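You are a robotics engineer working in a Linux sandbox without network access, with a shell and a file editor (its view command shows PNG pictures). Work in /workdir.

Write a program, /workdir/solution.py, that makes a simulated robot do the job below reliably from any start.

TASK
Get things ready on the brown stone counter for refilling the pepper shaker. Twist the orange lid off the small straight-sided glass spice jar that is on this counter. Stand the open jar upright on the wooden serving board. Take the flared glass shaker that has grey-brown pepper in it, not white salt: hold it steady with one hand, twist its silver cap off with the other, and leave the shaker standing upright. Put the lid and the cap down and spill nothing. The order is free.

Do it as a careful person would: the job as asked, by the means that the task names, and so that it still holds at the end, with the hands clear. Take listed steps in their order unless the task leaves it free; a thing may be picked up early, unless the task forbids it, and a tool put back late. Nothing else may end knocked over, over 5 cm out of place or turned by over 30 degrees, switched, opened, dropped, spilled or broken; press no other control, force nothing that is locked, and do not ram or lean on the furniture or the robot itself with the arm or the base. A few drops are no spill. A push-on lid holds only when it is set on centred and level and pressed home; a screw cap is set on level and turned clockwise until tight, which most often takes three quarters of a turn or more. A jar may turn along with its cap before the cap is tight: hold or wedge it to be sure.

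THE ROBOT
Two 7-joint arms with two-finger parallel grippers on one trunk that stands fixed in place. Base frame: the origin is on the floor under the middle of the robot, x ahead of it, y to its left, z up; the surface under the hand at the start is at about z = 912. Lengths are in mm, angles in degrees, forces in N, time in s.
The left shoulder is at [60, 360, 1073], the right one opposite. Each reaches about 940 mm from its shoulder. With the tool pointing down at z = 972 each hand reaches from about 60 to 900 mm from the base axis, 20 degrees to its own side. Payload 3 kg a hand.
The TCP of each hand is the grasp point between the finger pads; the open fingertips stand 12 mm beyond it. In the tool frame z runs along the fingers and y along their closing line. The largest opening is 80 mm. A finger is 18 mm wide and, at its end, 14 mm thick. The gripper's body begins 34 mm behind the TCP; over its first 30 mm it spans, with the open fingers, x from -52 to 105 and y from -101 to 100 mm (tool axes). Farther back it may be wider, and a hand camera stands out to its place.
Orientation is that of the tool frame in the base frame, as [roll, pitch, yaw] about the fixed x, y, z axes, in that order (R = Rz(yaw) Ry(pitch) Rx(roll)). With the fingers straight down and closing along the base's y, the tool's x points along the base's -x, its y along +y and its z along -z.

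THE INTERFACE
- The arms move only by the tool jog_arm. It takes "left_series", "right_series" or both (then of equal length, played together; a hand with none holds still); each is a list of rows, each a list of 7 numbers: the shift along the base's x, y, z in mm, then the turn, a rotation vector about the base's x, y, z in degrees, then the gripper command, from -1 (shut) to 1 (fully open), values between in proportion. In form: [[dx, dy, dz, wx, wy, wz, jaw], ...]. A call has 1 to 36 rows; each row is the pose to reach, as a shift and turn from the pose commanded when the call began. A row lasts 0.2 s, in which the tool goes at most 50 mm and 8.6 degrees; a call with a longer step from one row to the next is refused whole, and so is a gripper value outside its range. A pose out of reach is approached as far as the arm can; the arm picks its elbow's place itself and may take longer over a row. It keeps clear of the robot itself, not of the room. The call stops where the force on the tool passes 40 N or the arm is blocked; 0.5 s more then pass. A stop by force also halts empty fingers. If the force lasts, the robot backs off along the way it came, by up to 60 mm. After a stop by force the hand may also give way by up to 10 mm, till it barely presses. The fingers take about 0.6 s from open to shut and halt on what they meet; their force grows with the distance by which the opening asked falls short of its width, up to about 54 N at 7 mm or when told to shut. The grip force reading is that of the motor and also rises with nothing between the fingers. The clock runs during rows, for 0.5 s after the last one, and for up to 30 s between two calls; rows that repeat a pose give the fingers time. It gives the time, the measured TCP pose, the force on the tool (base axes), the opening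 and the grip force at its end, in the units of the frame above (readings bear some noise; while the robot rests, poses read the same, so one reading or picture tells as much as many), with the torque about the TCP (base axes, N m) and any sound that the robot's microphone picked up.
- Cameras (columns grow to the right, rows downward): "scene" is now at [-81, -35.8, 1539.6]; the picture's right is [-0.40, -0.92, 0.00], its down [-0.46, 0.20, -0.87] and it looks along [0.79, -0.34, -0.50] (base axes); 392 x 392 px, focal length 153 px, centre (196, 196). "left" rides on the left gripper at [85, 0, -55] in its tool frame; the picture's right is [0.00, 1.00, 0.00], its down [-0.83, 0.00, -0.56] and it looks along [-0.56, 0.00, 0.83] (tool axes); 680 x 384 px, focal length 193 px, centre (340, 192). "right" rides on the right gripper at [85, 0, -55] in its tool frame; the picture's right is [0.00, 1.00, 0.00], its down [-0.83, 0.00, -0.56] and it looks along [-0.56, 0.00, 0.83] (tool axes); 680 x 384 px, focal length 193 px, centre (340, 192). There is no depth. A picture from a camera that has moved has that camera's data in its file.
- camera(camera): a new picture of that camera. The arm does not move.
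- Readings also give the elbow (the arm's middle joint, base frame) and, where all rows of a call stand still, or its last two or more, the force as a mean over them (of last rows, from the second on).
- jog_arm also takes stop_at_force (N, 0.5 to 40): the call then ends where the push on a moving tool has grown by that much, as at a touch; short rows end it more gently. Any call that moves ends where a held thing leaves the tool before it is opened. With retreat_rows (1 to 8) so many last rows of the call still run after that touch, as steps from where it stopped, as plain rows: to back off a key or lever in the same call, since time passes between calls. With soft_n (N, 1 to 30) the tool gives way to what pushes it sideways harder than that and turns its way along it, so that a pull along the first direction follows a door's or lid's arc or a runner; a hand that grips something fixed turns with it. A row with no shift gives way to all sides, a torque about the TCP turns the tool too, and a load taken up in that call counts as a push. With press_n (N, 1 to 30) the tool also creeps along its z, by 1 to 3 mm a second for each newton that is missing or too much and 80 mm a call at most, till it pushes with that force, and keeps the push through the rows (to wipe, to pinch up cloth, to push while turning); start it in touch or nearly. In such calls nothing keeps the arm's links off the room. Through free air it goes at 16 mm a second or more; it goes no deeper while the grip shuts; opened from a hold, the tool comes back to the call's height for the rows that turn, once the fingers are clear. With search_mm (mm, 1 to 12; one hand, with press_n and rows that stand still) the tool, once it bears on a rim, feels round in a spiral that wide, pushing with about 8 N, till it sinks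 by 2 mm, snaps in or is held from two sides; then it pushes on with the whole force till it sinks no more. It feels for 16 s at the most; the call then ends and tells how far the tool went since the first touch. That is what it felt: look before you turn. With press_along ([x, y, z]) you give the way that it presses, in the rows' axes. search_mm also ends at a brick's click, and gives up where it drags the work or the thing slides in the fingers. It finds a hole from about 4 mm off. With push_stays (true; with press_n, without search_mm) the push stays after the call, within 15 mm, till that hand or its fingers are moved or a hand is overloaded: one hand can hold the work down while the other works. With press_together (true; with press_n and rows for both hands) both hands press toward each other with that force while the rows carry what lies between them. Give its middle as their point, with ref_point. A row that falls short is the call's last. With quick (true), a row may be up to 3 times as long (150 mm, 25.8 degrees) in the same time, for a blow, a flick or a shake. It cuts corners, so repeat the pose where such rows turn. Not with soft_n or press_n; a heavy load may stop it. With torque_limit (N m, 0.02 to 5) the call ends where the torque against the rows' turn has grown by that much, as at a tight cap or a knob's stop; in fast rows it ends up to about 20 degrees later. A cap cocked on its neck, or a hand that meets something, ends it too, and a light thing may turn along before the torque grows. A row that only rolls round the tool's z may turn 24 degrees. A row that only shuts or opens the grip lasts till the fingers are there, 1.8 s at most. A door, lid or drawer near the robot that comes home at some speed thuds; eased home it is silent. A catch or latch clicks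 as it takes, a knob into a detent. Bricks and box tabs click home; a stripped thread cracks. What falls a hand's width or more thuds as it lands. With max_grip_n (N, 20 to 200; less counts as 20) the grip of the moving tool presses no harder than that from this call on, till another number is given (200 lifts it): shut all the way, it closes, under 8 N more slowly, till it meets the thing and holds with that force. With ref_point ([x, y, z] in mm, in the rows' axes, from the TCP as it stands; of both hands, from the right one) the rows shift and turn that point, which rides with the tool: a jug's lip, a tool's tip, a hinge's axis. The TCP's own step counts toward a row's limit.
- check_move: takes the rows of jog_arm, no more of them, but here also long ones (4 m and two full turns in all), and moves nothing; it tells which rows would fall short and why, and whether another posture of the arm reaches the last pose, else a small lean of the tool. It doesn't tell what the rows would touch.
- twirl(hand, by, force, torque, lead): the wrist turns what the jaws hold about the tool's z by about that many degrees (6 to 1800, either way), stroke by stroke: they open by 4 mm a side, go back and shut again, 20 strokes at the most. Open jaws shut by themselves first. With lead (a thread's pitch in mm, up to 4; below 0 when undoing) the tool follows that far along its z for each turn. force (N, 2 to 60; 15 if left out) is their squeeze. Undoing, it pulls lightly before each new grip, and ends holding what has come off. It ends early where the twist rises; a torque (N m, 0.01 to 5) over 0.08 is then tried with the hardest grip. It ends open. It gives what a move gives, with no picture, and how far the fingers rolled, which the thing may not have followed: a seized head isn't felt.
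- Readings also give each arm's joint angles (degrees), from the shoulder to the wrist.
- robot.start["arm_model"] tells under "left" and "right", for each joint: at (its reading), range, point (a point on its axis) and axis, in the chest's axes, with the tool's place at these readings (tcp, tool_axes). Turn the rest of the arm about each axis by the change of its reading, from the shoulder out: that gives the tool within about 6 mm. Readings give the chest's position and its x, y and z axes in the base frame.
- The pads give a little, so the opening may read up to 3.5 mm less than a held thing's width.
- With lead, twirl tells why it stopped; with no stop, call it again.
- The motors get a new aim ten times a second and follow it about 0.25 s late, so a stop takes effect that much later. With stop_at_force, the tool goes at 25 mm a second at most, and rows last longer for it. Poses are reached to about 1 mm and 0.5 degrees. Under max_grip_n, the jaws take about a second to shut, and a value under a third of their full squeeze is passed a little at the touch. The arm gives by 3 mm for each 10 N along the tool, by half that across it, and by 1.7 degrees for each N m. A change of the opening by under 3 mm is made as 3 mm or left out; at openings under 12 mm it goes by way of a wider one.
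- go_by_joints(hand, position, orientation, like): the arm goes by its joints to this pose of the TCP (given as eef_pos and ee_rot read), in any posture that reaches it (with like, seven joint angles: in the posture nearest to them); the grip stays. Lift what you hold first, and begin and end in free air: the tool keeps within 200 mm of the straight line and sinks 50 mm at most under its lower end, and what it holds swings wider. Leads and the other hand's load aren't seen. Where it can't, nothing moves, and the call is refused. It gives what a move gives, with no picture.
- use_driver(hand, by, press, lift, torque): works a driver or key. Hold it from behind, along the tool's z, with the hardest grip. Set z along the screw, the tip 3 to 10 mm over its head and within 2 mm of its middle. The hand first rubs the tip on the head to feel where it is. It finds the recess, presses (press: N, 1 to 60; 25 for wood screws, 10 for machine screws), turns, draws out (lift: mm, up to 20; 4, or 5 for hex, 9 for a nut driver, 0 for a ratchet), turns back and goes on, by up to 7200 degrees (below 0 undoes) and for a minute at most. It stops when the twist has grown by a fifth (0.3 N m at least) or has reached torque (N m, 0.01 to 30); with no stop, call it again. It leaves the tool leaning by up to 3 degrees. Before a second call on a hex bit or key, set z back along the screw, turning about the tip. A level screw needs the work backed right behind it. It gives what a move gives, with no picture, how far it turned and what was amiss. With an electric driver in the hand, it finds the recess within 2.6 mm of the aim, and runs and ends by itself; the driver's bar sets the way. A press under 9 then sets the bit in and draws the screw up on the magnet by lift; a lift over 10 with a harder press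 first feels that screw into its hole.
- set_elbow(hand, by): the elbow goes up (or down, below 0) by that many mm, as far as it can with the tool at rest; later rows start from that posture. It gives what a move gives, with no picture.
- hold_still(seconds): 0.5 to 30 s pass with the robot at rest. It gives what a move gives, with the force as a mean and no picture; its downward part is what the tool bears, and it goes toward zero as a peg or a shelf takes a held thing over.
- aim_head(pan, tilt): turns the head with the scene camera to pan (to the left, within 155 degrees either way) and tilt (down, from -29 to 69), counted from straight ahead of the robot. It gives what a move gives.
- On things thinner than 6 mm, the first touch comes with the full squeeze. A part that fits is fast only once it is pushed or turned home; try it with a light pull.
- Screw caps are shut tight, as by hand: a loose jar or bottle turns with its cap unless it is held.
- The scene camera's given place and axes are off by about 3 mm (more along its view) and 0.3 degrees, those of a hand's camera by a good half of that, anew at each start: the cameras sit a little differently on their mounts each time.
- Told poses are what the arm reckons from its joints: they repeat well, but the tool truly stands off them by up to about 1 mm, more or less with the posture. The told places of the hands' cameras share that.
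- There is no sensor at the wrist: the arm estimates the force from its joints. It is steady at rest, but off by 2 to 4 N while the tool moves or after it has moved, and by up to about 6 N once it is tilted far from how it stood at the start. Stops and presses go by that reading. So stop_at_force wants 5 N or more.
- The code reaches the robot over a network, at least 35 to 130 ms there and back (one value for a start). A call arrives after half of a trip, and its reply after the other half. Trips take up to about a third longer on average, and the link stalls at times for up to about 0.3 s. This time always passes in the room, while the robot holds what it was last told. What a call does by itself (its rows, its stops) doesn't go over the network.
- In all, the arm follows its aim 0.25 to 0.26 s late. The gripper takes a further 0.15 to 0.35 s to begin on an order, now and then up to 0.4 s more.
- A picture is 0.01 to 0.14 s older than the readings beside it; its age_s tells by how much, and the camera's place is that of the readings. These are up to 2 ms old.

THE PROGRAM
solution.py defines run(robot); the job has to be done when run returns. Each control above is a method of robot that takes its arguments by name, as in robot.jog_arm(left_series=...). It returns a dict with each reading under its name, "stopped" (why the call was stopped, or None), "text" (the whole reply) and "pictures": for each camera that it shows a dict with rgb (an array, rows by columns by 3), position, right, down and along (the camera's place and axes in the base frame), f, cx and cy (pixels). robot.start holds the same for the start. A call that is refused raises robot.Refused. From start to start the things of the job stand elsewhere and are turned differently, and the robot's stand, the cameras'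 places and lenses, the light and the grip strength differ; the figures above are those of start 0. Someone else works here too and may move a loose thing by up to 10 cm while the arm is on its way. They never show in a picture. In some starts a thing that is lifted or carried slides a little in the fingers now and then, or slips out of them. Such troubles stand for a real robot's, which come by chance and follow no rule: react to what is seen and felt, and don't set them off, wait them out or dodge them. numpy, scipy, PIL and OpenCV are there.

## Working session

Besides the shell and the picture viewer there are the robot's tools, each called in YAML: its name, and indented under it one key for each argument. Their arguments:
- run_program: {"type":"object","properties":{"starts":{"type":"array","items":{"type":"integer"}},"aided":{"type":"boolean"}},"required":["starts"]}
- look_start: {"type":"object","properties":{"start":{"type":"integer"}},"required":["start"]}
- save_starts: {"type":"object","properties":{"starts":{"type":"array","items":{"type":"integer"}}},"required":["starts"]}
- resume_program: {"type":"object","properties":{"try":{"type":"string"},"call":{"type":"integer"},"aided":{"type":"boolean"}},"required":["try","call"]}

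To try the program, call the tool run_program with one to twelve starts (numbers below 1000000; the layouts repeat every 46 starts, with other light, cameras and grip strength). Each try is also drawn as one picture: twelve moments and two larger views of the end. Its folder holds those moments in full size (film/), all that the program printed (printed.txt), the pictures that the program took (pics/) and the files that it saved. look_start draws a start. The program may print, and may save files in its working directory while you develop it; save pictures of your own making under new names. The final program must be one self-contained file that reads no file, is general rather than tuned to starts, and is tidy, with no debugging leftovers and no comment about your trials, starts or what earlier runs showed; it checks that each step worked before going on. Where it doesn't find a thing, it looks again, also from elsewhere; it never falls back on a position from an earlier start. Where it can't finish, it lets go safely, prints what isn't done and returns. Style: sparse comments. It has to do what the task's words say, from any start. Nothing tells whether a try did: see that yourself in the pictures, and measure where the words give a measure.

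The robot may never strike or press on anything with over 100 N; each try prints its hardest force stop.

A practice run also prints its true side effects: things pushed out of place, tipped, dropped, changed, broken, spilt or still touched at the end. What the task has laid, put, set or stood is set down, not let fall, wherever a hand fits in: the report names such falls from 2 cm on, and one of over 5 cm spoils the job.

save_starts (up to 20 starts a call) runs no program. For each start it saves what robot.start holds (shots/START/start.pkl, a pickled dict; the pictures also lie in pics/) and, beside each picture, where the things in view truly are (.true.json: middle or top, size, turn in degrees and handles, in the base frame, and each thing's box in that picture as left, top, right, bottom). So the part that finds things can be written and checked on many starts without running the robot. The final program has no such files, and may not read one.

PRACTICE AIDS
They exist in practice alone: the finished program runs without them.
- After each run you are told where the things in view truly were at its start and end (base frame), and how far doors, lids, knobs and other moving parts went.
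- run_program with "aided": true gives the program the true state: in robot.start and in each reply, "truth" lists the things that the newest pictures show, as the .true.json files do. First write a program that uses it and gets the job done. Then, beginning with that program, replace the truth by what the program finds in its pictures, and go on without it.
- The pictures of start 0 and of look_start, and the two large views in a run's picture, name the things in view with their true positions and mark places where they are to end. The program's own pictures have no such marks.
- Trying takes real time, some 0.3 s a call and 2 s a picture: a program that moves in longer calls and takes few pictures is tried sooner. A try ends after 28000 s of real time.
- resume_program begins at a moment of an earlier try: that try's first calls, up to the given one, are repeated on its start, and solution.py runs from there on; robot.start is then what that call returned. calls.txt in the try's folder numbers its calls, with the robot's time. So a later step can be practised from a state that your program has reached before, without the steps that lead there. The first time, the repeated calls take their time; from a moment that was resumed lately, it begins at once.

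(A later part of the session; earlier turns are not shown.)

View /workdir/dev/end156.png

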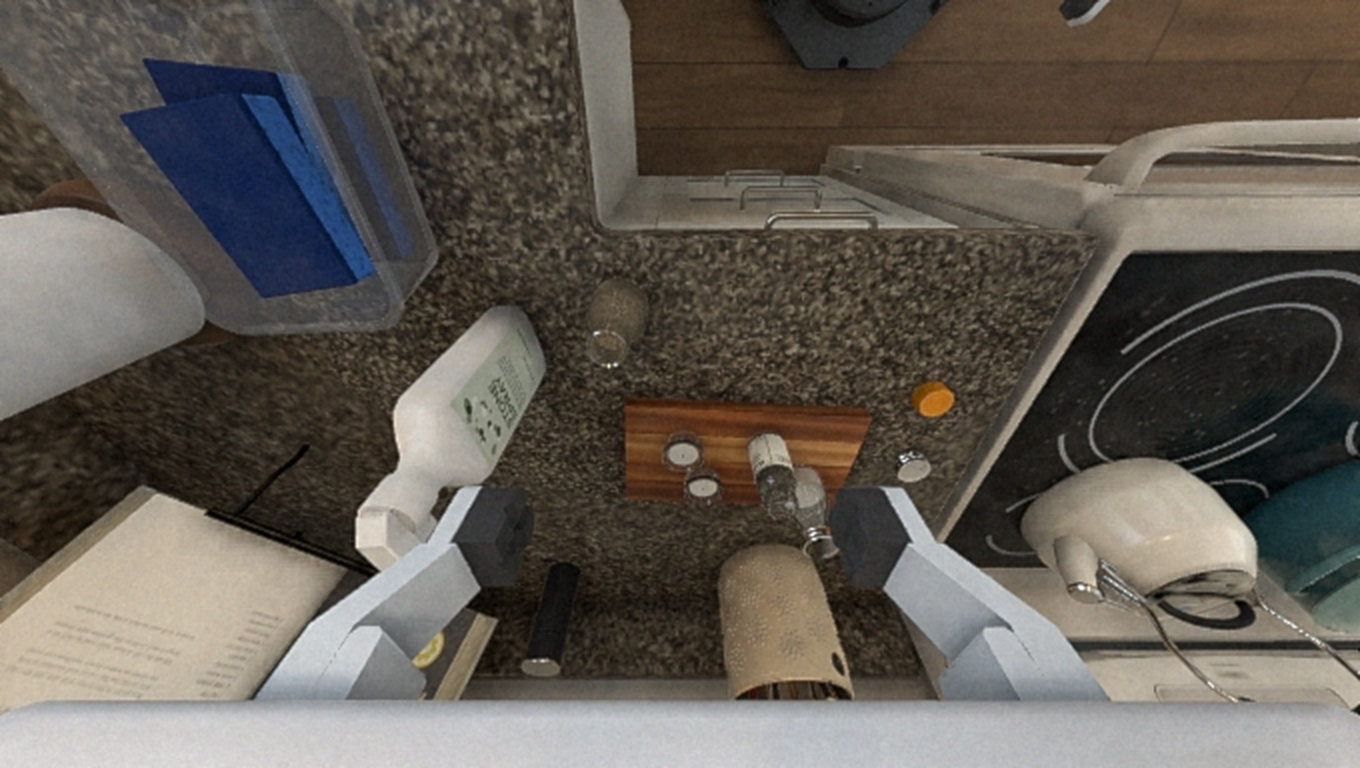

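View /workdir/dev/final_ends.png

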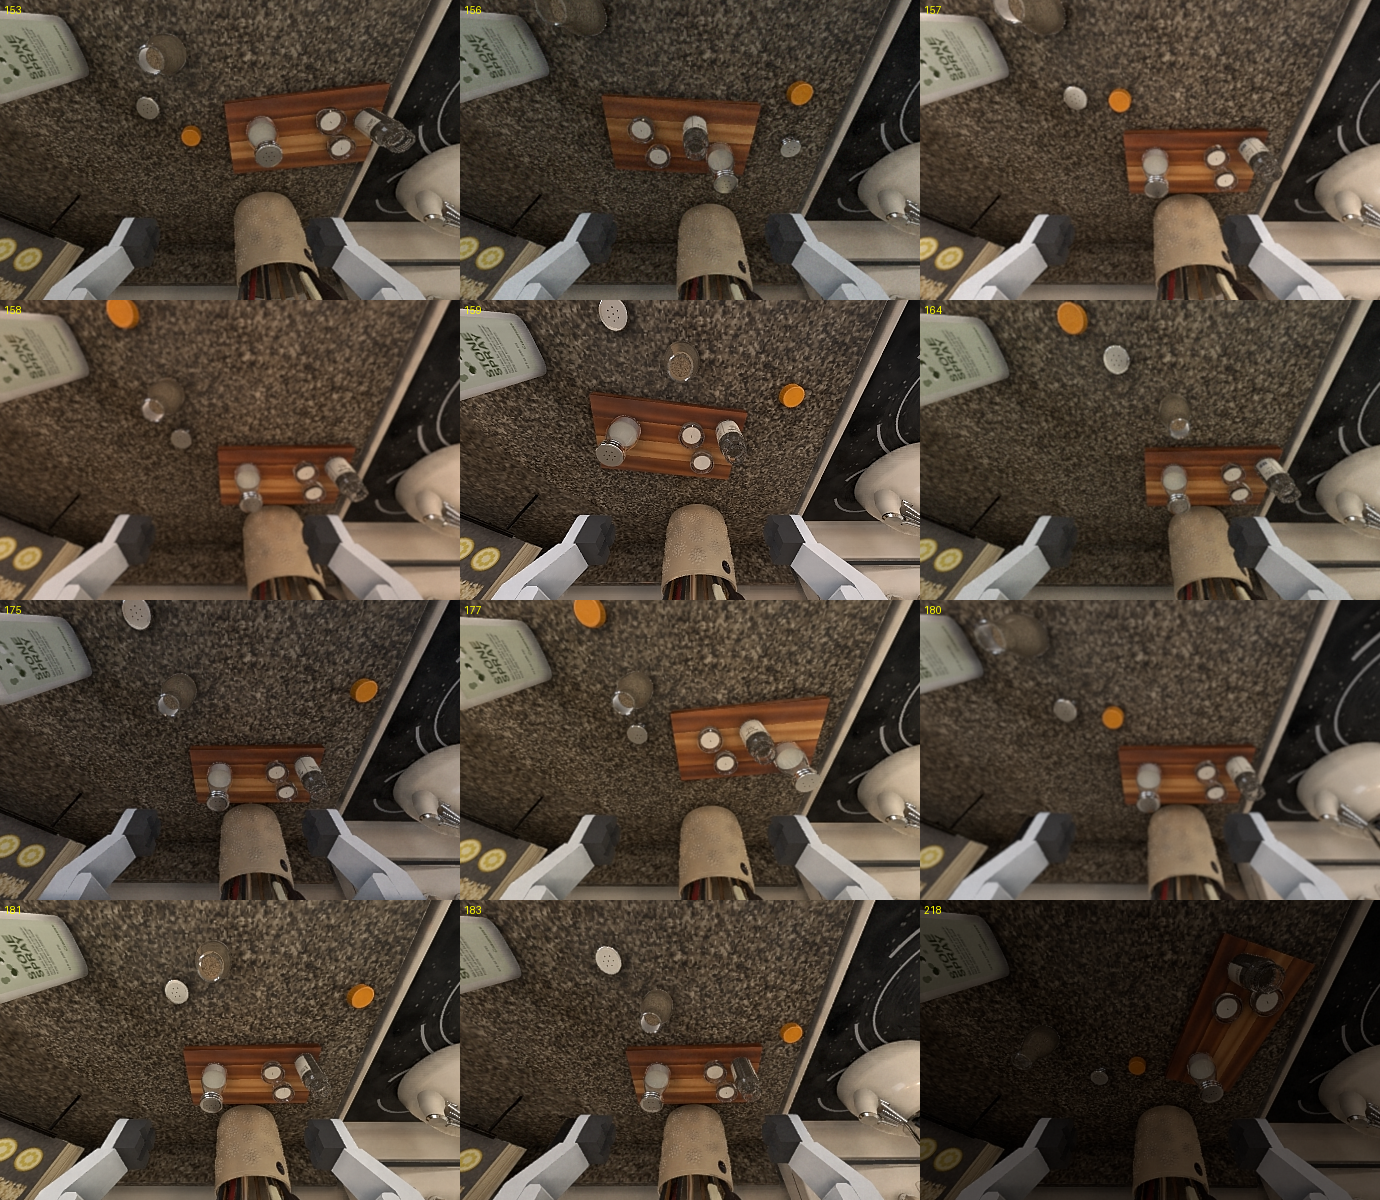

